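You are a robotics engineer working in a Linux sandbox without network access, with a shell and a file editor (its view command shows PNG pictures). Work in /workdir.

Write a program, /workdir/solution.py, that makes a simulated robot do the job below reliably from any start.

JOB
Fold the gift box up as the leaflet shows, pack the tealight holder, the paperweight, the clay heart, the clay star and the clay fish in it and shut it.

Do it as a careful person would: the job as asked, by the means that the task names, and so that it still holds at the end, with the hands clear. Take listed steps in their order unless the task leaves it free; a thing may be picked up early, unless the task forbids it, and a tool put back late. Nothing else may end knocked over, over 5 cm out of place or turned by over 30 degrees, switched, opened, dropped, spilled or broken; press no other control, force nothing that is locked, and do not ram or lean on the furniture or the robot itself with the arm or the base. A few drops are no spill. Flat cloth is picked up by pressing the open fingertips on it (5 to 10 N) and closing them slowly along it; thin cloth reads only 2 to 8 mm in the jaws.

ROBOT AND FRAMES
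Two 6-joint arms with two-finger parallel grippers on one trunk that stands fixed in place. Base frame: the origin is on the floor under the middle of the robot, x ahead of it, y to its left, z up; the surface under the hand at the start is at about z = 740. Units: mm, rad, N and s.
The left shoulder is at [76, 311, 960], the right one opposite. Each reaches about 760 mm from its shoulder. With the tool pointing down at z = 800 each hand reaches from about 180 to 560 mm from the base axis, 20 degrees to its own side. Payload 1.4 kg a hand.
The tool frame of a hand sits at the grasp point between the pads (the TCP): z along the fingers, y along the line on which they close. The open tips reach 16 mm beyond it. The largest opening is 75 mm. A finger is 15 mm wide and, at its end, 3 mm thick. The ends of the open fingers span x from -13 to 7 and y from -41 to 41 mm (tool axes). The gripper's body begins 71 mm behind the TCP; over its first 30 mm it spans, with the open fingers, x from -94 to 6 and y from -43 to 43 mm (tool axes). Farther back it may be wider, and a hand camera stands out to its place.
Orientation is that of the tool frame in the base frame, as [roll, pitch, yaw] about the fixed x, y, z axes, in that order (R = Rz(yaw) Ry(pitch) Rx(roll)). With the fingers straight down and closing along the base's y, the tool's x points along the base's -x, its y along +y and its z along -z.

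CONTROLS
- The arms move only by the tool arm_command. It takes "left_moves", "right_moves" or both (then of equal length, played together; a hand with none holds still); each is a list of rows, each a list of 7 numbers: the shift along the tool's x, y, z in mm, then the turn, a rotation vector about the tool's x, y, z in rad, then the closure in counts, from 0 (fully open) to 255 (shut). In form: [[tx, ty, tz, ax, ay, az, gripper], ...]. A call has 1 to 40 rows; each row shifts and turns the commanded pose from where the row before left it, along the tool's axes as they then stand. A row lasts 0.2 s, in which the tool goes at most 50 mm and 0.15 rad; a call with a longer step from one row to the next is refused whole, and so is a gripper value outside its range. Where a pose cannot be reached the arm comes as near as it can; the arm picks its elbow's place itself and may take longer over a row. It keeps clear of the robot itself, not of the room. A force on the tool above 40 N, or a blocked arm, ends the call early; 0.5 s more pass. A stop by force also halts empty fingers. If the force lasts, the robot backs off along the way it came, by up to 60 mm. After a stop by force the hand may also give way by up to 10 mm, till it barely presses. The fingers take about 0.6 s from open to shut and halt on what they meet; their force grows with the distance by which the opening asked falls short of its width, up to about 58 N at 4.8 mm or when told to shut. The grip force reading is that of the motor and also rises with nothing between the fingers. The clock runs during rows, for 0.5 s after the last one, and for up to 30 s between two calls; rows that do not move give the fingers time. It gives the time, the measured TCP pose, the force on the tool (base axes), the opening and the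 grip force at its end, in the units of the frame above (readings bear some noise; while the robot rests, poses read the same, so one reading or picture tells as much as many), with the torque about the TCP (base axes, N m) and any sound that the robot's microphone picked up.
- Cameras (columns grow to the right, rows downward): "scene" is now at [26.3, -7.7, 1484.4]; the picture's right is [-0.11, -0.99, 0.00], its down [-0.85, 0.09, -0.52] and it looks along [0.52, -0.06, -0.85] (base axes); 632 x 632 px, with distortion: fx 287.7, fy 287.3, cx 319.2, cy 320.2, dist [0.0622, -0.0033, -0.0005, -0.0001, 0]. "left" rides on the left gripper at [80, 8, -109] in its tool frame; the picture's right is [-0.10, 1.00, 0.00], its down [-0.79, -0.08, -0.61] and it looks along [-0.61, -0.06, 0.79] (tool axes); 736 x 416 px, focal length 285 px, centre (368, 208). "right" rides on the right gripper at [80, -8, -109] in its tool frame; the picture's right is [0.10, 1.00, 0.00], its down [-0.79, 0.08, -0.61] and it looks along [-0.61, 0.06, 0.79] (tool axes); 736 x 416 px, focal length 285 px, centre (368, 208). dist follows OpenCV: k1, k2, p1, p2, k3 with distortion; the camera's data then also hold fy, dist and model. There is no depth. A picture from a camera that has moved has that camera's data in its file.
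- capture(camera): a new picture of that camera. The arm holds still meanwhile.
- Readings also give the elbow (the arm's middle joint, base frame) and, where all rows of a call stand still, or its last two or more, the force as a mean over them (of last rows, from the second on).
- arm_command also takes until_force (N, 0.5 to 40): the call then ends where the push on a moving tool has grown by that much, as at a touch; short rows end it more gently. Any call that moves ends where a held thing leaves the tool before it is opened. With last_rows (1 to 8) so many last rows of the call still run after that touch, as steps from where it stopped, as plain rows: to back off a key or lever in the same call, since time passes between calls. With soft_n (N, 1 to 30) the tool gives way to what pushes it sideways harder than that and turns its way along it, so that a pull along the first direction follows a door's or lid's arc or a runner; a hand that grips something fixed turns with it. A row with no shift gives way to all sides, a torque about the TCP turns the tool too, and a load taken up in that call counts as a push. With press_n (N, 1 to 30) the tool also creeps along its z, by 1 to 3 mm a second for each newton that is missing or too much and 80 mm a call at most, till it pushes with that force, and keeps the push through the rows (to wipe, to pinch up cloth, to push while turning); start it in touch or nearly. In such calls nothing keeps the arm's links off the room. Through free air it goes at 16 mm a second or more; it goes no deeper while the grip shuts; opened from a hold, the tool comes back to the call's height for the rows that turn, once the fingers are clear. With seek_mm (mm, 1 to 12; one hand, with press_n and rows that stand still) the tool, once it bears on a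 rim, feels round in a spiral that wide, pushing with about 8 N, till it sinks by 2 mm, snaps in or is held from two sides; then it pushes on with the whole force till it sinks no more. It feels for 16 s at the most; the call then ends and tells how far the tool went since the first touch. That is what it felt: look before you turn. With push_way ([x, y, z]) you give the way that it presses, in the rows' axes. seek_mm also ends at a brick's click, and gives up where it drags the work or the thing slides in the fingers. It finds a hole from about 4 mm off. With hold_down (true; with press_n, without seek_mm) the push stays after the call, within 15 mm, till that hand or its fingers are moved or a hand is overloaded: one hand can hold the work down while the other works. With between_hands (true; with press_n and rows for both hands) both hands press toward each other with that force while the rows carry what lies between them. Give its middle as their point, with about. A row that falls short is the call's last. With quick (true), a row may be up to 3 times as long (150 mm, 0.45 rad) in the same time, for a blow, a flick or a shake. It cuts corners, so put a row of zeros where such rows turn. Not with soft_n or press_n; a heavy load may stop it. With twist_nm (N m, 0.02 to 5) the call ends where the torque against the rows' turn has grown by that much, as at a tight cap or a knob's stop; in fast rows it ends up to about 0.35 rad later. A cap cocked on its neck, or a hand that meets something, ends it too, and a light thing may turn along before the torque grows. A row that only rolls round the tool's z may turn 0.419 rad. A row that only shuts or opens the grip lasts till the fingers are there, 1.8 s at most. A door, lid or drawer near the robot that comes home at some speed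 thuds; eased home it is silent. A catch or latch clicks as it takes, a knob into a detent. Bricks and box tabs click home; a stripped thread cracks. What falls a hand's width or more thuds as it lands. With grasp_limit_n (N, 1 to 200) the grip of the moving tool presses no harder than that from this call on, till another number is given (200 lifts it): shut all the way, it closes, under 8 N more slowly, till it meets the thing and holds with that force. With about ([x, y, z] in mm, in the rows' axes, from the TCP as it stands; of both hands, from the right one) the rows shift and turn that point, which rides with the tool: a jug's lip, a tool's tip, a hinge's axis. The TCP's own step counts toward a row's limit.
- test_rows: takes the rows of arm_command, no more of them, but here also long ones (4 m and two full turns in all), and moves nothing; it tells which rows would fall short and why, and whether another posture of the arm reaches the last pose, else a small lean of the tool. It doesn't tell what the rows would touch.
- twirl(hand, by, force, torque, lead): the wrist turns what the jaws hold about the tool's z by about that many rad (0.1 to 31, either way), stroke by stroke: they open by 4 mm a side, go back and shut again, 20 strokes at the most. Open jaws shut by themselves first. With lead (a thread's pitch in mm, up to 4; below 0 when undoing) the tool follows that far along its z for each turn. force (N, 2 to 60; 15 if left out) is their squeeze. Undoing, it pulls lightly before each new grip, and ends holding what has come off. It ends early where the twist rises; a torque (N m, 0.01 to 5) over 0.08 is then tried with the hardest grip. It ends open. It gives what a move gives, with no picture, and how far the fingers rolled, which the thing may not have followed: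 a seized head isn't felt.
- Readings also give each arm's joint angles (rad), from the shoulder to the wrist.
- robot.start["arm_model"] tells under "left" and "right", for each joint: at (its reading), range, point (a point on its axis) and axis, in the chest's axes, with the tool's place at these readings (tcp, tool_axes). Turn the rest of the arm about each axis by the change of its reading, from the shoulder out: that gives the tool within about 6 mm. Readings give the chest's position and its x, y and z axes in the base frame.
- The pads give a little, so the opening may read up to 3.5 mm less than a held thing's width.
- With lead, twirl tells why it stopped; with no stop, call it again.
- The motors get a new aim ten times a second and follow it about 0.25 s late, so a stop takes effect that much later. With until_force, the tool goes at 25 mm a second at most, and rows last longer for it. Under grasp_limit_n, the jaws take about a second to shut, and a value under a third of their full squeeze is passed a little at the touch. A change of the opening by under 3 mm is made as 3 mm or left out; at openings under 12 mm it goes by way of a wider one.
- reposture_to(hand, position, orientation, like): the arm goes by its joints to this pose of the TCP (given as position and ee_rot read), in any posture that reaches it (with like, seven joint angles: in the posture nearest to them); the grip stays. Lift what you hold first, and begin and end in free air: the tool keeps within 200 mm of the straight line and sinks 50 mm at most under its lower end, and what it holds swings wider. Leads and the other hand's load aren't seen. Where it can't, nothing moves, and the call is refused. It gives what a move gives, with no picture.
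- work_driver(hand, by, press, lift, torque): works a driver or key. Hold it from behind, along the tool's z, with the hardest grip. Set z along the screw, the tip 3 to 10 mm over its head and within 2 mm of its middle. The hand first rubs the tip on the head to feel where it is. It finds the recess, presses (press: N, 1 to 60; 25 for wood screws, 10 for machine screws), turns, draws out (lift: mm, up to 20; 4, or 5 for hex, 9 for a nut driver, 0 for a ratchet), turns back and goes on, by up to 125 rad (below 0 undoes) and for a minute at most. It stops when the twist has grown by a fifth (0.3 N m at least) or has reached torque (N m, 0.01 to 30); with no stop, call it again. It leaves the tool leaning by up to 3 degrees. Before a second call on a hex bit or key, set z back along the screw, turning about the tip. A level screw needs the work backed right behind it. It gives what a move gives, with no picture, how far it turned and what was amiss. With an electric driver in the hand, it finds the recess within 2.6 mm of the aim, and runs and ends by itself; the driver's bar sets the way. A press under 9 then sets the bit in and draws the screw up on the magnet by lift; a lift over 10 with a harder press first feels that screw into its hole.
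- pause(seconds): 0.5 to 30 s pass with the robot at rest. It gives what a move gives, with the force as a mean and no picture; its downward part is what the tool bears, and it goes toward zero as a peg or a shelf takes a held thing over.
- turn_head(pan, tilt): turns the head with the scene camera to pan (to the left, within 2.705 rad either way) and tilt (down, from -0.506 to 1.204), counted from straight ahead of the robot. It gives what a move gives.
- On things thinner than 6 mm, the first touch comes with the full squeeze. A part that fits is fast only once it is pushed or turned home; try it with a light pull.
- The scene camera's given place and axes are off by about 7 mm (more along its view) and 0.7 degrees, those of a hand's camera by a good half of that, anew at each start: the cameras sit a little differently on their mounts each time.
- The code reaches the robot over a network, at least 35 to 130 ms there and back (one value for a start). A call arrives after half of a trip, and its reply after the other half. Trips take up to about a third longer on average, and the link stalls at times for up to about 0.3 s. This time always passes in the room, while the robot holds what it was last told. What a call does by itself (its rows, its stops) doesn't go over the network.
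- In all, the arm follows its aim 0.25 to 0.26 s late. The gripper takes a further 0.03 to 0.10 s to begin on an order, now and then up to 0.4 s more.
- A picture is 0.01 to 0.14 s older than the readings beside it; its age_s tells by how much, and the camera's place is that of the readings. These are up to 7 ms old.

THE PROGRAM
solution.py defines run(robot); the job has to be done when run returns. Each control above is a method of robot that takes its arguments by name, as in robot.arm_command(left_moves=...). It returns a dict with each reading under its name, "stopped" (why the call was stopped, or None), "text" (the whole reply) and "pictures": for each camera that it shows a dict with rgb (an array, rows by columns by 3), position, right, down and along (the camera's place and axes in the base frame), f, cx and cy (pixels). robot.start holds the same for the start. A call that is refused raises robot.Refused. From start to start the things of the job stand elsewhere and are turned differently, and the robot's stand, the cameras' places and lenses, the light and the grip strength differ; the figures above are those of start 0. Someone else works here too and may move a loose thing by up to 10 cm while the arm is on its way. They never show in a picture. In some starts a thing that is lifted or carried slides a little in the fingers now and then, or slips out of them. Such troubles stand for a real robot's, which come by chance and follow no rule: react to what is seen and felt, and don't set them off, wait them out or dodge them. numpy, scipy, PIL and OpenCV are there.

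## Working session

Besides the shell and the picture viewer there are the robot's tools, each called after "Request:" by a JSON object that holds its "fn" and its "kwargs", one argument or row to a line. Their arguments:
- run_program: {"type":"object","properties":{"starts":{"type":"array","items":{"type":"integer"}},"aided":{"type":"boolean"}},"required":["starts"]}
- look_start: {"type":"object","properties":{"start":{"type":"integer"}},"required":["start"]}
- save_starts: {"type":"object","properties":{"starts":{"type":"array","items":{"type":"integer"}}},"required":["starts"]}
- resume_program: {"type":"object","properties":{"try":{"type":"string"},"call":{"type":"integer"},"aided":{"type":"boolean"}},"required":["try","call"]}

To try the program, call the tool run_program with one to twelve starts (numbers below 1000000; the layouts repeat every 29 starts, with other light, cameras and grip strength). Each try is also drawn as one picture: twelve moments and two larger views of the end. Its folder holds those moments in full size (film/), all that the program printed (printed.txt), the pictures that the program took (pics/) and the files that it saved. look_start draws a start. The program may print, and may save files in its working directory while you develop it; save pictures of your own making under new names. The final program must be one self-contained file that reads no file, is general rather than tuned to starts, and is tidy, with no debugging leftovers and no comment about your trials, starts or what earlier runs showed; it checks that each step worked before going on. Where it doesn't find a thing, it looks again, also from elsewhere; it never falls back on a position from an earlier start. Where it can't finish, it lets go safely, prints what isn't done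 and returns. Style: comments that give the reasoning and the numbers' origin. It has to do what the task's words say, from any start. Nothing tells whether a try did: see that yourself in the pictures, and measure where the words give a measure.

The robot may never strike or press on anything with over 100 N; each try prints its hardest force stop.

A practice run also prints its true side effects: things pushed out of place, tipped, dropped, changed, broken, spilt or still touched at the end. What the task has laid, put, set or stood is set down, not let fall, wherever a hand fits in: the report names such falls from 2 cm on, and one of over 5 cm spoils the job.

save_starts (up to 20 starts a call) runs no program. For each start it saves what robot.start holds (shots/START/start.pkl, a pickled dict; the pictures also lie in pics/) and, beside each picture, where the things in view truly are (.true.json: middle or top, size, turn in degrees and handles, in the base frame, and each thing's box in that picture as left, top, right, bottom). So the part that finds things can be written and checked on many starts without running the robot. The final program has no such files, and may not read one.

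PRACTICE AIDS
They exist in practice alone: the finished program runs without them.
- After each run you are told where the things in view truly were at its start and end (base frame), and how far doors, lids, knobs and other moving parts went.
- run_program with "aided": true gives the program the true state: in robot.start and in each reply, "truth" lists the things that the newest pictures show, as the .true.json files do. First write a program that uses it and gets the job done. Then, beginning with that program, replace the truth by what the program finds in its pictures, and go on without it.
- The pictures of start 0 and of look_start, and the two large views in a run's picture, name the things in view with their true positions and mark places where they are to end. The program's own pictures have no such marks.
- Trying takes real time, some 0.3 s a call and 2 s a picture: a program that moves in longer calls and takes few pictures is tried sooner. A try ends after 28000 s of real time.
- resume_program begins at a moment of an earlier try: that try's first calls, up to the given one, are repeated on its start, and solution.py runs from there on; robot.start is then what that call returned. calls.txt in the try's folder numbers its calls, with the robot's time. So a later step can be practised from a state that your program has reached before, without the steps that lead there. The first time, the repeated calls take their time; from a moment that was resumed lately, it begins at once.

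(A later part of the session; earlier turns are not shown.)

View /workdir/tmp/m.png

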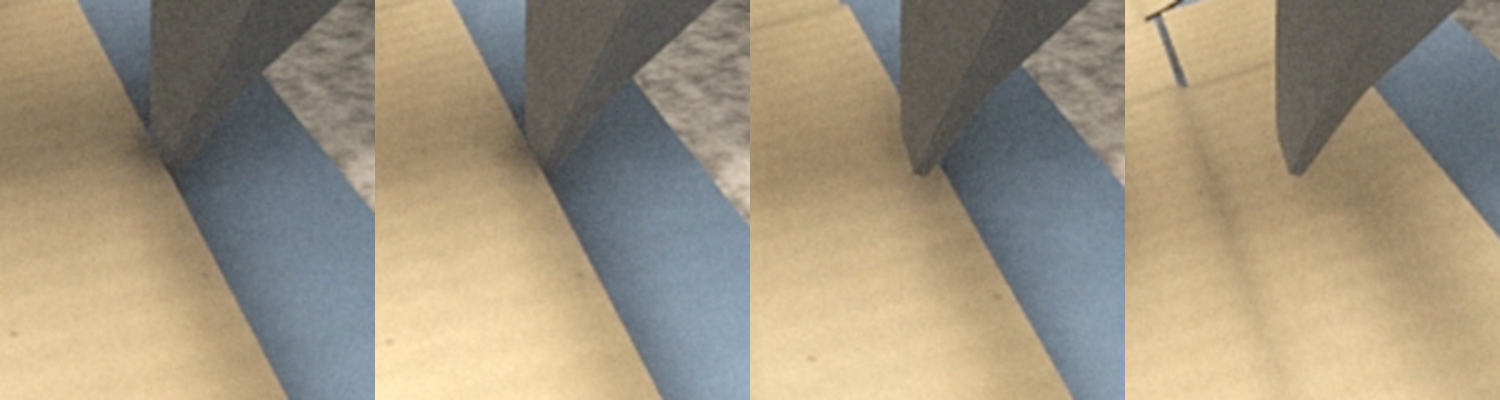

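```bash
cd /workdir; ls; wc -l dev/*; cat dev/core.py
```

```text
dev
pics
runs
shots
solution.py
start0
tmp
   62 dev/base.py
  267 dev/core.py
   21 dev/e2.py
   25 dev/e3.py
   17 dev/e4.py
   22 dev/e5.py
   17 dev/e6.py
   64 dev/job0.py
    3 dev/mk.sh
   15 dev/mont.py
    2 dev/o
  217 dev/see.py
   46 dev/util.py
   76 dev/vis.py
  854 total
from collections import namedtuple

import cv2
import numpy as np
from scipy.optimize import least_squares
from scipy.spatial.transform import Rotation

TABLE = 740.0
HANDS = ("left", "right")
inv = np.linalg.inv


class Trouble(Exception):
    """A step did not work, and trying again did not help."""


# ---------------------------------------------------------------- geometry

def turn(vector):
    return Rotation.from_rotvec(np.asarray(vector, float)).as_matrix()


def turn_of(matrix):
    return Rotation.from_matrix(matrix[:3, :3]).as_rotvec()


def about(axis, degrees):
    return turn(np.radians(degrees) * np.eye(3)["xyz".index(axis)])


def frame(axes=np.eye(3), origin=(0, 0, 0)):
    pose = np.eye(4)
    pose[:3, :3] = axes
    pose[:3, 3] = origin
    return pose


def small(x):
    return frame(turn(x[3:6]), x[:3])


def carry(pose, points):
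    return np.asarray(points, float) @ pose[:3, :3].T + pose[:3, 3]


def unit(vector):
    vector = np.asarray(vector, float)
    return vector / np.linalg.norm(vector, axis=-1, keepdims=True)


def on_table(x, y, yaw):
    return frame(turn([0, 0, yaw]), [x, y, TABLE])


def yaw_of(pose):
    return np.arctan2(pose[1, 0], pose[0, 0])


def between(a, b, share):
    return frame(a[:3, :3] @ turn(share * turn_of(a[:3, :3].T @ b[:3, :3])),
                 a[:3, 3] + share * (b[:3, 3] - a[:3, 3]))


def stance(facing, lean_x=0.0, lean_y=0.0):
    """Tool axes with the fingers down and the tool's x toward the azimuth `facing`;
    the wrist then leans toward +x and +y by the given degrees."""
    return about("y", lean_x) @ about("x", -lean_y) @ about("z", facing) @ np.diag([1.0, -1.0, -1.0])


# -------------------------------------------------------------------- arms

# The fingertip as the hand cameras show it (tool axes): 11 mm wide, 2.7 mm thick.
TIP_FRONT, TIP_BACK, TIP_Z, TIP_THICK = 6.5, -4.8, 14.8, 2.7
OPEN = 75.0


# One row's aim: the tool's true pose, the opening, and the push (N, and N mm about the TCP).
Aim = namedtuple("Aim", "pose opening push")


class Arm:
    """One arm: the maker's kinematics, and corrections fitted to the hand camera's pictures."""

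    JOINTS = [0, 1, 3, 4, 5, 6]      # the third reading belongs to no joint
    # Expected size of each correction: joint zeros, base shift and turn, camera
    # shift and turn, sag per N m of gravity, and play.
    SPREAD = np.r_[.02, .015, .015, .06, .04, .05, [12] * 3, [.012] * 3, [3] * 3, [.005] * 3,
                   .0001, .0006, .0006, .0015, .0015, .0001, [.001] * 6]
    STIFFNESS = np.array([80, 80, 80, 10, 10, 10.])      # N m a rad, from pressing on the table
    USUAL = np.r_[[0] * 18, 0, .0004, .0004, .0036, .0022, 0, 0, 0, 0, .002, .002, 0]

    def __init__(self, start, name):
        self.name = name
        self.side = 1 if name == "left" else -1
        model = start["arm_model"][name]
        chest = frame(np.array(start["chest axes"]).T, start["chest position"])
        self.at, self.limits, points, axes = (np.array(model[key], float)[self.JOINTS]
                                              for key in ("at", "range", "point", "axis"))
        self.points, self.axes = carry(chest, points), unit(axes) @ chest[:3, :3].T
        self.tool = chest @ frame(turn(turn_of(np.array(model["tool_axes"]).T)), model["tcp"])
        s = self.side
        self.given_mount = frame(turn(turn_of(np.array([[-.0975 * s, -.787, -.6092],
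                                                        [.9952, -.0771 * s, -.0596 * s],
                                                        [0, -.6121, .7907]]))), [80.15, 7.8 * s, -109.3])
        self.fix = self.USUAL.copy()
        self.read(start)
        self.command = self.reading
        self.aim = self.pose
        self.aim_joints = self.joints
        self.opening = self.gap
        self.push = np.zeros(6)

    def read(self, reply):
        self.joints = np.array(reply[self.name + "_joint angles"], float)[self.JOINTS]
        self.reading = frame(Rotation.from_euler("xyz", reply[self.name + "_ee_rot"]).as_matrix(),
                             reply[self.name + "_position"])
        self.gap = reply[self.name + "_finger_gap"]
        self.force = np.array(reply[self.name + "_ft_force"], float)

    def chain(self, joints):
        """The tool's pose by the maker's model, with each joint's place and axis."""
        pose, points, axes = np.eye(4), [], []
        for point, axis, r in zip(self.points, self.axes, turn(self.axes * (joints - self.at)[:, None])):
            points.append(pose[:3, :3] @ point + pose[:3, 3])
            axes.append(pose[:3, :3] @ axis)
            pose = pose @ frame(r, point - r @ point)
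        return pose @ self.tool, np.array(points), np.array(axes)

    def gravity(self, joints):
        """Gravity's torque on each joint (N m), from rough link masses."""
        tool, p, axes = self.chain(joints)
        centres = np.array([p[0], (p[1] + p[2]) / 2, (p[2] + p[3]) / 2, p[4], p[5], (p[5] + tool[:3, 3]) / 2])
        weights = np.triu(np.tile(9.81e-3 * np.array([0, 1.4, 1.0, .45, .4, .7]), (6, 1)))
        levers = weights @ centres - weights.sum(1)[:, None] * p
        return levers[:, 0] * axes[:, 1] - levers[:, 1] * axes[:, 0]

    def bend(self, joints, fix, torque=None):
        torque = self.gravity(joints) if torque is None else torque
        return fix[:6] + fix[18:24] * torque + fix[24:30] * np.tanh(torque / .1)

    def seat(self, fix):
        return frame(origin=self.points[0]) @ small(fix[6:12]) @ frame(origin=-self.points[0])

    def true_pose(self, joints, fix=None, torque=None):
        fix = self.fix if fix is None else fix
        return self.seat(fix) @ self.chain(joints + self.bend(joints, fix, torque))[0]

    @property
    def pose(self):
        """Where the tool truly is. The pose reading is finer than the joint readings."""
        return self.true_pose(self.joints) @ inv(self.chain(self.joints)[0]) @ self.reading

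    @property
    def mount(self):
        return self.given_mount @ small(self.fix[12:18])

    def solve(self, goal, seed=None):
        """Joint readings at which the tool truly is at goal, and by how many mm they miss it."""
        joints = np.array([0, .8, 1.3, .8, 1.57, 0]) if seed is None else seed.copy()
        goal = inv(self.seat(self.fix)) @ goal
        for step in range(50):
            if step < 3 or step % 4 == 0:
                bend = self.bend(joints, self.fix)
            tool, points, axes = self.chain(joints + bend)
            miss = np.r_[goal[:3, 3] - tool[:3, 3], 200 * turn_of(goal[:3, :3] @ tool[:3, :3].T)]
            if np.linalg.norm(miss) < .03:
                break
            slope = np.vstack([np.cross(axes, tool[:3, 3] - points).T, 200 * axes.T])
            change = np.linalg.solve(slope.T @ slope + 10 * np.eye(6), slope.T @ miss)
            joints = np.clip(joints + change * min(1, .4 / np.abs(change).max()), *self.limits.T)
        return joints, np.linalg.norm(miss)

    def wind_up(self):
        """How far the joints' aims must lead for the soft arm to give its push."""
        tool, points, axes = self.chain(self.aim_joints)
        torque = np.cross(axes, tool[:3, 3] - points) @ self.push[:3] + axes @ self.push[3:]
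        return torque / 1000 / self.STIFFNESS

    def room(self, goal, seed=None):
        """How many rad the joints keep from their limits and from a stretched elbow at goal."""
        joints, miss = self.solve(goal, seed)
        if miss > .5:
            return -miss / 200
        return min((joints - self.limits[:, 0]).min(), (self.limits[:, 1] - joints).min(), joints[2] - .3)


def closure(opening):
    return float(np.clip(255 * (1 - opening / OPEN), 0, 255))


class Rig:
    """Moves the hands through true poses and keeps the readings."""

    def __init__(self, robot):
        self.robot = robot
        self.arms = {name: Arm(robot.start, name) for name in HANDS}
        self.left, self.right = self.arms["left"], self.arms["right"]
        self.reply = robot.start
        self.log = []  # DEV

    def take(self, reply):
        self.reply = reply
        for arm in self.arms.values():
            arm.read(reply)
        odd = [l for l in reply["text"].split("\n") if not l.startswith(("time", "left_", "right_", "chest", "head", "left joints", "right joints"))]  # DEV
        if odd or reply["stopped"]: print("  !!", reply["time"], reply["stopped"], odd)  # DEV

    def play(self, tracks, **options):
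        """Runs lists of Aims, one list an arm and one Aim a row."""
        length = max(len(track) for track in tracks.values())
        for first in range(0, length, 40):
            moves = {}
            for arm, track in tracks.items():
                rows = moves[arm.name + "_moves"] = []
                for index in range(first, min(first + 40, length)):
                    arm.aim, arm.opening, arm.push = track[min(index, len(track) - 1)]
                    arm.aim_joints, miss = arm.solve(arm.aim, arm.aim_joints)
                    if miss > 1: print("  !! miss", arm.name, round(miss, 1), arm.aim_joints.round(2))  # DEV
                    step = inv(arm.command) @ arm.chain(arm.aim_joints + arm.wind_up())[0]
                    shift, spin = step[:3, 3], turn_of(step)
                    share = min(1, 49 / (np.linalg.norm(shift) + 1e-9), .148 / (np.linalg.norm(spin) + 1e-9))
                    row = share * np.r_[shift, spin]
                    rows.append([*map(float, row), closure(arm.opening)])
                    arm.command = arm.command @ small(row)
            self.take(self.robot.arm_command(**moves, **options))
            if self.reply["stopped"] or "out of reach" in self.reply["text"]:
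                # The robot's own aim has left ours; it goes on from about where the hand is.
                for arm in tracks:
                    arm.command, arm.aim, arm.aim_joints, arm.push = arm.reading, arm.pose, arm.joints, np.zeros(6)
                return False
        return True

    @staticmethod
    def track(arm, goals, step=25.0, opening=None):
        """Rows of at most `step` mm from the arm's aim through goals (poses or Aims)."""
        rows, last = [], Aim(arm.aim, arm.opening, arm.push)
        for goal in goals if isinstance(goals, list) else [goals]:
            goal = goal if isinstance(goal, Aim) else Aim(goal, None, np.zeros(6))
            if goal.opening is None:
                goal = goal._replace(opening=last.opening if opening is None else opening)
            way = inv(last.pose) @ goal.pose
            count = int(np.ceil(max(.5, np.linalg.norm(way[:3, 3]) / step, np.linalg.norm(goal.push[:3] - last.push[:3]) / (step / 3),
                                    np.linalg.norm(turn_of(way)) / min(.13, step / 100))))
            rows += [Aim(between(last.pose, goal.pose, s), goal.opening, last.push + s * (goal.push - last.push))
                     for s in np.arange(1, count + 1) / count]
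            last = goal
        return rows

    def move(self, arm, goals, step=25.0, opening=None, **options):
        return self.play({arm: self.track(arm, goals, step, opening)}, **options)

    def grip(self, arm, opening, **options):
        return self.play({arm: [Aim(arm.aim, opening, arm.push)]}, **options)

    def swing(self, arm, goal, floor):
        """Rows to goal by way of the joints, which never meet a limit so; the tool stays above floor."""
        first, last = arm.aim_joints, arm.solve(goal)[0]
        count = int(np.abs(last - first).max() / .12) + 1
        poses = [arm.true_pose(first + (last - first) * i / count) for i in range(1, count)]
        for pose in poses:
            pose[2, 3] = max(pose[2, 3], floor)
        return poses + [goal]

    def picture(self, camera, tag=""):
        reply = self.robot.capture(camera=camera)
        self.log.append((camera, tag, dict(reply, state={a.name: (a.joints, a.reading, a.gap, a.pose) for a in self.arms.values()})))  # DEV
        return reply["pictures"][camera]
```

```bash
cd /workdir; cat dev/see.py dev/job0.py dev/util.py dev/e5.py dev/o dev/mont.py dev/mk.sh
```

```text
# ------------------------------------------------------------------ the box

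# Box frame: origin under the middle of the floor, y toward the double front wall,
# x toward the far side. All sizes are measured on the flat blank.
CARD = 2.7
SIDE_X, SIDE_EDGE, EAR_Y, EAR_END = 96.5, 147.6, 83.3, 142.5
WALL_Y, TOP_Y, INNER_Y, INNER_EDGE = 86.7, 137.7, 144.5, 192.8
LID_END, FLAP_EDGE, WING_X, WING_EDGE = -300.8, -344.2, 92.3, 135.1

HALF_OUTLINE = [
    [(0, INNER_EDGE), (38, INNER_EDGE)], [(40, 195.8), (69, 195.8)], [(71, INNER_EDGE), (91, INNER_EDGE), (93.8, 145)],
    [(99, EAR_END), (135.6, EAR_END), (145.7, 122.4), (145.7, 84)], [(SIDE_EDGE, 83), (SIDE_EDGE, -83)],
    [(145.7, -84), (145.7, -122.4), (135.6, -EAR_END), (104, -EAR_END)],
    [(109.9, -152), (124, -170), (WING_EDGE, -191.6), (WING_EDGE, -278), (92.7, -294.9)],
    [(87.3, -302), (75.7, FLAP_EDGE), (0, FLAP_EDGE)], [(36, 77.1), (73, 77.1), (73, 81.5), (36, 81.5), (36, 77.1)]]


def blank_outline():
    """Points every 4 mm along the flat blank's outline and slots, with their outward normals."""
    points, normals = [], []
    for line in HALF_OUTLINE:
        for a, b in zip(np.array(line[:-1], float), np.array(line[1:], float)):
            length = np.linalg.norm(b - a)
            along, count = (b - a) / length, int((length - 3) // 4)
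            for i in range(count):
                x, y = a + along * (2 + (i + .5) / count * (length - 4))
                points += [(x, y, CARD), (-x, y, CARD)]
                normals += [(-along[1], along[0], 0), (along[1], along[0], 0)]
    return np.array(points), np.array(normals)


OUTLINE, OUTWARD = blank_outline()


# ----------------------------------------------------------------- pictures

class View:
    """A picture, its lens, and the pose of its camera (columns: right, down, along)."""

    def __init__(self, picture, camera=None):
        self.picture = picture
        axes = np.column_stack([picture[key] for key in ("right", "down", "along")])
        self.camera = frame(turn(turn_of(axes)), picture["position"]) if camera is None else camera
        self.rgb = cv2.GaussianBlur(picture["rgb"].astype(np.float32), (0, 0), .7)
        red, blue = self.rgb[..., 0], self.rgb[..., 2]
        # Brown card is warm and the blue table cold, whatever the light.
        self.warmth = (red - blue) / (red + blue + 60)
        self.brown = red - .6 * blue

    def pixels(self, points, camera=None):
        camera, lens = self.camera if camera is None else camera, self.picture
        d = (points - camera[:3, 3]) @ camera[:3, :3]
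        depth = np.maximum(d[..., 2], 1)
        x, y = d[..., 0] / depth, d[..., 1] / depth
        if "dist" in lens:
            k1, k2, p1, p2, k3 = lens["dist"]
            r = np.minimum(x * x + y * y, 4)
            grow = 1 + r * (k1 + r * (k2 + r * k3))
            x, y = (x * grow + 2 * p1 * x * y + p2 * (r + 2 * x * x),
                    y * grow + 2 * p2 * x * y + p1 * (r + 2 * y * y))
        return np.stack([lens["f"] * x + lens["cx"], lens.get("fy", lens["f"]) * y + lens["cy"]], -1) - .5

    def normals(self, points, along, outward, camera=None):
        """Pixels of edge points and the edges' outward normals in the picture."""
        at = self.pixels(points, camera)
        tangent = self.pixels(points + along, camera) - at
        normal = unit(np.c_[tangent[:, 1], -tangent[:, 0]] + 1e-9)
        return at, normal * np.where(np.sum(normal * (self.pixels(points + outward, camera) - at), 1) < 0, -1, 1)[:, None]


def sample(image, pixels):
    """The image at these pixels (rows by columns by 2); NaN outside it."""
    pixels = np.clip(pixels, -9, 9999).astype(np.float32)
    return cv2.remap(image, pixels[..., 0], pixels[..., 1], cv2.INTER_LINEAR, borderValue=(np.nan,) * 3)


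def peak(values, index):
    """The fraction of a step by which each row's true peak lies beside index."""
    rows = np.arange(len(index))
    a, b, c = values[rows, index - 1], values[rows, index], values[rows, index + 1]
    return np.clip(.5 * (a - c) / np.minimum(a - 2 * b + c, -1e-6), -1, 1)


def outline_edges(view, camera, reach):
    """Where card meets table within reach (pixels) of the outline, for a camera pose in the box frame."""
    at, normal = view.normals(OUTLINE, np.cross([0, 0, 1], OUTWARD), OUTWARD, camera)
    steps = np.arange(-reach - 3, reach + 3.1, .5)
    line = at[:, None] + normal[:, None] * steps[:, None]
    warmth, brown = sample(view.warmth, line), sample(view.brown, line)
    inside, outside = warmth[:, :-12], np.minimum(warmth[:, 12:], warmth[:, 9:-3])
    slope, steps = np.nan_to_num(brown[:, 4:-8] - brown[:, 8:-4]), steps[6:-6]
    score = slope * (inside > .03) * (outside < 0) * (inside - outside > .13) * (1 - .3 * np.abs(steps) / reach)
    best = np.clip(score.argmax(1), 1, len(steps) - 2)
    return at + normal * (steps[best] + .5 * peak(slope, best))[:, None], normal, score.max(1) > 6


def fit_outline(view, camera, reaches):
    """The camera's pose in the box frame from the flat blank's outline.
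    Returns it with its 6 x 6 weight, the number of edge points that agree and their scatter."""
    scale = np.array([30, 30, 30, .1, .1, .1])
    for reach in reaches:
        edges, normal, found = outline_edges(view, camera, reach)
        if found.sum() < 30:
            return camera, None, 0, 9.0
        fit = least_squares(lambda x: np.r_[np.sum((view.pixels(OUTLINE[found], camera @ small(x)) - edges[found])
                                                   * normal[found], 1), x / scale],
                            np.zeros(6), loss="cauchy", f_scale=max(.5, reach / 6), x_scale=scale, max_nfev=15)
        camera = camera @ small(fit.x)
    good = fit.fun[:-6][np.abs(fit.fun[:-6]) < 1.2]
    return camera, fit.jac.T @ fit.jac, len(good), float(np.sqrt(np.mean(good ** 2))) if len(good) else 9.0


def search_outline(view, camera, degrees):
    """The camera's pose in the box frame when it may be turned by that many degrees from the one given."""
    inside, outside = (np.nan_to_num(cv2.GaussianBlur(m.astype(np.float32), (0, 0), 3))
                       for m in (view.warmth > .06, view.warmth < -.06))
    grid = np.radians(np.arange(-degrees, degrees + .1, 1.5))
    tries = [camera @ frame(turn([a, b, c])) for a in grid for b in grid for c in grid[::2]]
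    a, b = (np.array([view.pixels(OUTLINE[::3] + d * OUTWARD[::3], c) for c in tries]) for d in (-7, 7))
    score = np.nan_to_num(sample(inside, a) * sample(outside, b)).sum(1)
    fits = [fit_outline(view, tries[i], (20, 12, 6, 3, 3)) for i in np.argsort(-score)[:12:3]]
    return max(fits, key=lambda fit: fit[2] / (fit[3] + .15))


def table_map(view, image, xs, ys, z=TABLE):
    """The image laid onto the level z: rows along xs, columns along ys."""
    x, y = np.meshgrid(xs, ys, indexing="ij")
    return sample(image, view.pixels(np.stack([x, y, np.full_like(x, z)], -1)))


def find_blank(view):
    """The flat blank's pose by the scene camera's given pose, and that camera's true pose beside it."""
    cell = 4.0
    xs, ys = np.arange(-200, 1200, cell), np.arange(-800, 900, cell)
    warmth = np.nan_to_num(table_map(view, view.warmth, xs, ys))
    level = np.clip(warmth / .08, -1, 1).astype(np.float32)
    best, half = (-np.inf,), 100
    for yaw in np.radians(np.arange(-180, 180, 3)):
        pattern = np.zeros((2 * half + 1,) * 2, np.float32)
        for offset, value in ((-20, 1), (-7, 1), (7, -1), (20, -1)):
            cells = np.round((OUTLINE + offset * OUTWARD) @ turn([0, 0, yaw]).T / cell).astype(int) + half
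            np.add.at(pattern, (cells[:, 0], cells[:, 1]), value)
        _, score, _, (column, row) = cv2.minMaxLoc(cv2.matchTemplate(level, pattern, cv2.TM_CCORR))
        best = max(best, (score, xs[row + half], ys[column + half], yaw))
    camera, _, count, scatter = fit_outline(view, inv(on_table(*best[1:])) @ view.camera, (8, 5, 3, 3))
    if count < 200 or scatter > .5:
        return None
    seen = view.camera @ inv(camera)
    box = on_table(seen[0, 3], seen[1, 3], yaw_of(seen))
    return box, box @ camera


def finger_outline(gap):
    """Points and directions along both fingertips' outlines, as a hand camera sees them."""
    corners = np.array([(TIP_FRONT, 6.0, -3.5), (TIP_FRONT, TIP_THICK, TIP_Z), (TIP_FRONT, 0, TIP_Z),
                        (TIP_BACK, 0, TIP_Z + .2), (-27.7, 0, -13.4)]) + [0, gap / 2, 0]
    shares = (np.linspace(.05, .9, 14), np.linspace(.3, .7, 5), np.linspace(.2, .8, 6), np.linspace(.1, .8, 12))
    points = np.vstack([a + np.outer(s, b - a) for a, b, s in zip(corners, corners[1:], shares)])
    along = np.vstack([np.tile(unit(b - a), (len(s), 1)) for a, b, s in zip(corners, corners[1:], shares)])
    return np.vstack([points, points * [1, -1, 1]]), np.vstack([along, along * [-1, 1, -1]])


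def finger_edges(views, mount, gap):
    """The fingertips' outlines. They stand still in a hand's pictures, so the median shows them best."""
    grey = np.log(np.median([view.picture["rgb"].mean(2) for view in views], 0) + 10).astype(np.float32)
    points, along = finger_outline(gap)
    at = views[0].pixels(points, mount)
    tangent = views[0].pixels(points + along, mount) - at
    normal = unit(np.c_[-tangent[:, 1], tangent[:, 0]])
    shifts = np.stack(np.meshgrid(*[np.arange(-24, 25.)] * 2), -1).reshape(-1, 1, 2)
    steps = np.arange(-3.5, 3.6, .25)
    for finger in np.split(np.arange(len(points)), 2):
        here, out = at[finger], 1.5 * normal[finger]
        contrast = np.minimum(sample(grey, here + shifts + out) - sample(grey, here + shifts - out), .7)
        here = here + shifts[np.nan_to_num(contrast).sum(1).argmax()]
        light = np.exp(sample(grey, here[:, None] + normal[finger][:, None] * steps[:, None]))
        rise = light[:, 4:] - light[:, :-4]
        weight = np.maximum(rise - .5 * rise.max(1, keepdims=True), 0) + 1e-9
        at[finger] = here + normal[finger] * (weight @ steps[2:-2] / weight.sum(1))[:, None]
    return points, at, normal


class Sighting:
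    """One true pose of a hand camera, with the readings at that moment."""

    def __init__(self, arm, camera, weight):
        self.joints, self.torque = arm.joints, arm.gravity(arm.joints)
        self.rounding = inv(arm.chain(arm.joints)[0]) @ arm.reading
        self.camera = camera
        # Edge points err by 0.5 px as they share their errors; the joints' play adds 0.4 mm and 0.1 degrees.
        spread = inv(weight) * .5 ** 2 + np.diag(np.square([.4] * 3 + [.0018] * 3))
        self.whiten = inv(np.linalg.cholesky(spread))

    def miss(self, arm, fix):
        way = inv(self.camera) @ arm.true_pose(self.joints, fix, self.torque) @ self.rounding \
            @ arm.given_mount @ small(fix[12:18])
        return self.whiten @ np.r_[way[:3, 3], turn_of(way)]


def fit_arm(arm, sightings, view=None, fingers=None):
    """Fits the arm's corrections; returns each sighting's miss in standard deviations."""
    def misses(x):
        fix = arm.USUAL + x * arm.SPREAD
        parts = [s.miss(arm, fix) for s in sightings]
        if fingers is not None:
            points, edges, normal = fingers
            parts.append(np.sum((view.pixels(points, arm.given_mount @ small(fix[12:18])) - edges) * normal, 1) / .8)
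        # Soft bounds keep one bad picture from spoiling the fit.
        r = np.concatenate(parts)
        return np.r_[r / (1 + (r / 4) ** 2) ** .25, x]

    fit = least_squares(misses, (arm.fix - arm.USUAL) / arm.SPREAD, max_nfev=20, ftol=1e-4)
    arm.fix = arm.USUAL + fit.x * arm.SPREAD
    arm.aim = arm.true_pose(arm.aim_joints)
    return np.array([np.sqrt(np.mean(s.miss(arm, arm.fix) ** 2)) for s in sightings])


class Job(Rig):
    def park(self, *arms):
        """Takes hands up and out to the sides, clear of the box and of the scene camera's view."""
        tracks = {}
        for arm in arms:
            above = arm.aim.copy()
            above[2, 3] = max(above[2, 3], TABLE + 130)
            goal = frame(stance(180 + 30 * arm.side), [290, 500 * arm.side, TABLE + 200])
            tracks[arm] = self.track(arm, [above] + self.swing(arm, goal, above[2, 3])[1:] + [goal], 40)
        self.play(tracks)

    def survey(self):
        self.park(self.left, self.right)
        for pan, tilt in ((0, 1.0), (0, .85), (.25, 1.0), (-.25, 1.0)):
            self.take(self.robot.turn_head(pan=pan, tilt=tilt))
            found = find_blank(View(self.picture("scene")))
            if found:
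                self.box, self.scene_camera = found
                return
        raise Trouble("the flat blank is not in sight")

    def viewpoints(self, arm):
        """Poses over the blank that differ as much as they can in the joints, in the order of a short tour."""
        s, poses, joints = arm.side, [], []
        for facing in np.arange(180 - 120, 180 + 121, 30):
            for lean_x, lean_y in ((0, 0), (-25, 0), (0, 30 * s), (-20, 25 * s), (10, 15 * s), (-10, -15 * s)):
                for target, height in (((-30, 60 * s - 40), 110), ((30, 130 * s - 70), 90), ((20, -30), 140)):
                    axes = self.box[:3, :3] @ stance(facing, lean_x, lean_y)
                    # The target lies a little beyond the fingertips in the picture.
                    sight, camera = axes @ [-.42, 0, .91], axes @ arm.given_mount[:3, 3]
                    spot = carry(self.box, [*target, 0])
                    pose = frame(axes, spot + sight * (height + camera[2]) / sight[2] - camera)
                    if sight[2] < -.6 and pose[0, 3] > 250 and carry(pose, [-94, 0, -70])[0] < self.box[0, 3] + 150 \
                            and arm.room(pose) > .2:
                        poses.append(pose)
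                        joints.append(arm.solve(pose)[0])
        joints = np.array(joints) * [2, 2, 1.5, 1.5, 2, .8]
        chosen = [int(np.linalg.norm(joints - joints.mean(0), axis=1).argmin())]
        while len(chosen) < 10:
            chosen.append(int(np.linalg.norm(joints[:, None] - joints[chosen], axis=2).min(1).argmax()))
        tour = [chosen.pop(0)]
        while chosen:
            tour.append(chosen.pop(int(np.linalg.norm(joints[chosen] - joints[tour[-1]], axis=1).argmin())))
        return [poses[i] for i in tour]

    def calibrate(self, arm):
        """The readings are off by degrees, but the blank's outline tells the hand camera's true pose."""
        sightings, views = [], []
        self.grip(arm, OPEN)
        for pose in self.viewpoints(arm):
            self.move(arm, self.swing(arm, pose, TABLE + 90), 45)
            view = View(self.picture(arm.name))
            guess = inv(self.box) @ arm.pose @ arm.mount
            camera, weight, count, scatter = search_outline(view, guess, 9 if len(sightings) < 1 else 4.5)
            print(arm.name, count, round(scatter, 2), (camera[:3, 3] - guess[:3, 3]).round(1))  # DEV
            views.append(view)
            if count >= 70 and scatter < .35:
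                sightings.append(Sighting(arm, self.box @ camera, weight))
                fit_arm(arm, sightings)
        misses = fit_arm(arm, sightings, views[0], finger_edges(views, arm.given_mount, OPEN))
        print(misses.round(1), np.degrees(arm.fix[:6]).round(1), arm.fix[6:9].round(1), arm.fix[12:15].round(1))  # DEV
        self.park(arm)


import pickle, glob, os
np.set_printoptions(precision=1, suppress=True, linewidth=170)
def save(j):
    pickle.dump(j.log, open('log.pkl', 'wb'))
def mark(j, name):
    d = {k: v for k, v in j.__dict__.items() if k not in ('robot', 'log', 'reply')}
    d['arms'] = {n: a.__dict__ for n, a in j.arms.items()}; d.pop('left'); d.pop('right')
    pickle.dump((j.reply['time'], d), open(f'state_{name}.pkl', 'wb')); print('MARK', name, j.reply['time'], 'call', j.robot.n)
def load(j, run, name, cal_only=False):
    t, d = pickle.load(open(glob.glob(f'/workdir/runs/{run}*/state_{name}.pkl')[0], 'rb'))
    for n, a in d.pop('arms').items():
        if cal_only:
            A = j.arms[n]; q = A.solve(A.aim)[0]
            for k in ('at', 'points', 'axes', 'tool', 'fix'): setattr(A, k, a[k])
            A.aim = A.pose
        else: j.arms[n].__dict__.update(a)
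    j.__dict__.update(d)
class Counting:
    def __init__(s, robot): s.r = robot; s.n = 0; s.start = robot.start; s.Refused = robot.Refused
    def __getattr__(s, k):
        f = getattr(s.r, k)
        def g(*a, **kw):
            s.n += 1; return f(*a, **kw)
        return g
SHORT = {'right side': 'ns', 'left side': 'fs', 'right front ear': 'nfe', 'left front ear': 'ffe', 'right back ear': 'nbe', 'left back ear': 'fbe', 'front wall': 'fw', 'wall top': 'top', 'inner wall': 'iw', 'back wall': 'bw', 'lid': 'lid', 'lid flap': 'flap', 'right lid wing': 'nw', 'left lid wing': 'fwg'}
def truth(j, tag='', cams=('scene',)):
    th = {}
    for c in cams:
        j.picture(c, tag)
        for t in j.log[-1][2].get('truth', []): th[t['name']] = t
    b = th.get('gift box')
    print(' T', tag, b and (b['centre'], b['yaw'], b['tilt']), {SHORT[k[9:]]: t['now'] for k, t in th.items() if 'now' in t and abs(t['now']) > .5})
    return th
def show(j, arm, tag='', pt=(0, 0, TIP_Z)):
    B = inv(j.box); pt = np.array(pt, float)
    print('  ', tag, arm.name[0], 'aim', carry(B @ arm.aim, pt), 'is', carry(B @ arm.pose, pt), 'rot', np.degrees(turn_of(B @ arm.pose @ inv(B @ arm.aim))), 'F', B[:3, :3] @ arm.force, 'gap', arm.gap)
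def at(j, axes, where, pt=(0, 0, TIP_Z), F=None, gap=None):
    P = j.box @ frame(axes, np.array(where, float) - axes @ np.array(pt, float))
    if F is None and gap is None: return P
    F = j.box[:3, :3] @ np.array((0, 0, 0) if F is None else F, float)
    return Aim(P, gap, np.r_[F, np.cross(P[:3, :3] @ np.array(pt, float), F)])
import builtins
def print(*a):
    with open('out.txt', 'a') as f: builtins.print(*a, file=f)
def run(robot):
    j=Job(Counting(robot));L,R=j.left,j.right;load(j,'007','cal')
    H=stance(250,0,-20);hp=(TIP_FRONT,0,TIP_Z);hx=(40,-10)
    j.move(R,j.swing(R,at(j,H,(*hx,60),hp),800),40,opening=0)
    j.move(R,[at(j,H,(*hx,10),hp),at(j,H,(*hx,2),hp),at(j,H,(*hx,0),hp,F=(0,0,-25))],10);show(j,R,'hold',hp)
    truth(j)
    p=(TIP_FRONT,-37.5,TIP_Z);y=10
    for lean,pre in ((-8,5),(-8,8),(-18,8)):
        A=stance(90,lean,20)
        j.move(L,j.swing(L,at(j,A,(-160,y,50),p),790),40)
        print('try',lean,pre)
        for x,z,f in ((-155,6,0),(-151,0,0),(-147,0,2),(-147,0,pre),(-147,3,pre),(-147,6,pre),(-147,10,pre),(-147,14,pre),(-145,20,pre),(-140,26,pre/2)):
            j.move(L,at(j,A,(x,y,z),p,F=(f,0,0)),10);show(j,L,'',p)
            if z>0 and x>-148: th=truth(j,f'{x},{z}',('left',))
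        if th['gift box right side']['now']>10: break
    else: save(j);return
    for x,z in ((-110,35),(-95,40),(-80,38),(-65,32)):
        j.move(L,at(j,A,(x,y,z),p),10);show(j,L,'',p);truth(j,f'{x},{z}',('left',))
    j.move(L,[at(j,A,(-130,y,45),p),at(j,A,(-130,y,80),p)],10);truth(j,'rel',('left',))
    robot.pause(seconds=10)
    truth(j,'',('left','scene'))
    save(j)
#!/bin/bash
d=$(ls -d /workdir/runs/* | tail -1); date +%H:%M; cat $d/out.txt; tail -8 $d/printed.txt
import sys,pickle,numpy as np,cv2
# mont.py run cols scale idx...
run=sys.argv[1];cols=int(sys.argv[2]);sc=float(sys.argv[3])
import glob
d=glob.glob(f'/workdir/runs/{run}*')[0]
L=pickle.load(open(d+'/log.pkl','rb'))
idx=[int(i) for i in sys.argv[4:]] or range(len(L))
ims=[]
for i in idx:
    c,tag,r=L[i];im=r['pictures'][c]['rgb']
    im=im[::-1,::-1] if c!='scene' else cv2.resize(im[200:430,110:517],(736,416),interpolation=cv2.INTER_CUBIC)
    im=cv2.resize(np.ascontiguousarray(im),None,fx=sc,fy=sc,interpolation=cv2.INTER_AREA if sc<1 else cv2.INTER_CUBIC)
    cv2.putText(im,f'{i} {c[0]} {tag}',(5,15),0,.5,(255,255,0),1);ims.append(im)
while len(ims)%cols: ims.append(ims[0]*0)
cv2.imwrite('/workdir/tmp/m.png',np.vstack([np.hstack(ims[i:i+cols]) for i in range(0,len(ims),cols)])[:,:,::-1])
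#!/bin/bash
# usage: mk.sh file...   concatenates into solution.py
cd /workdir/dev; cat "$@" | grep -v '^from base\|^from vis' > ../solution.py
```

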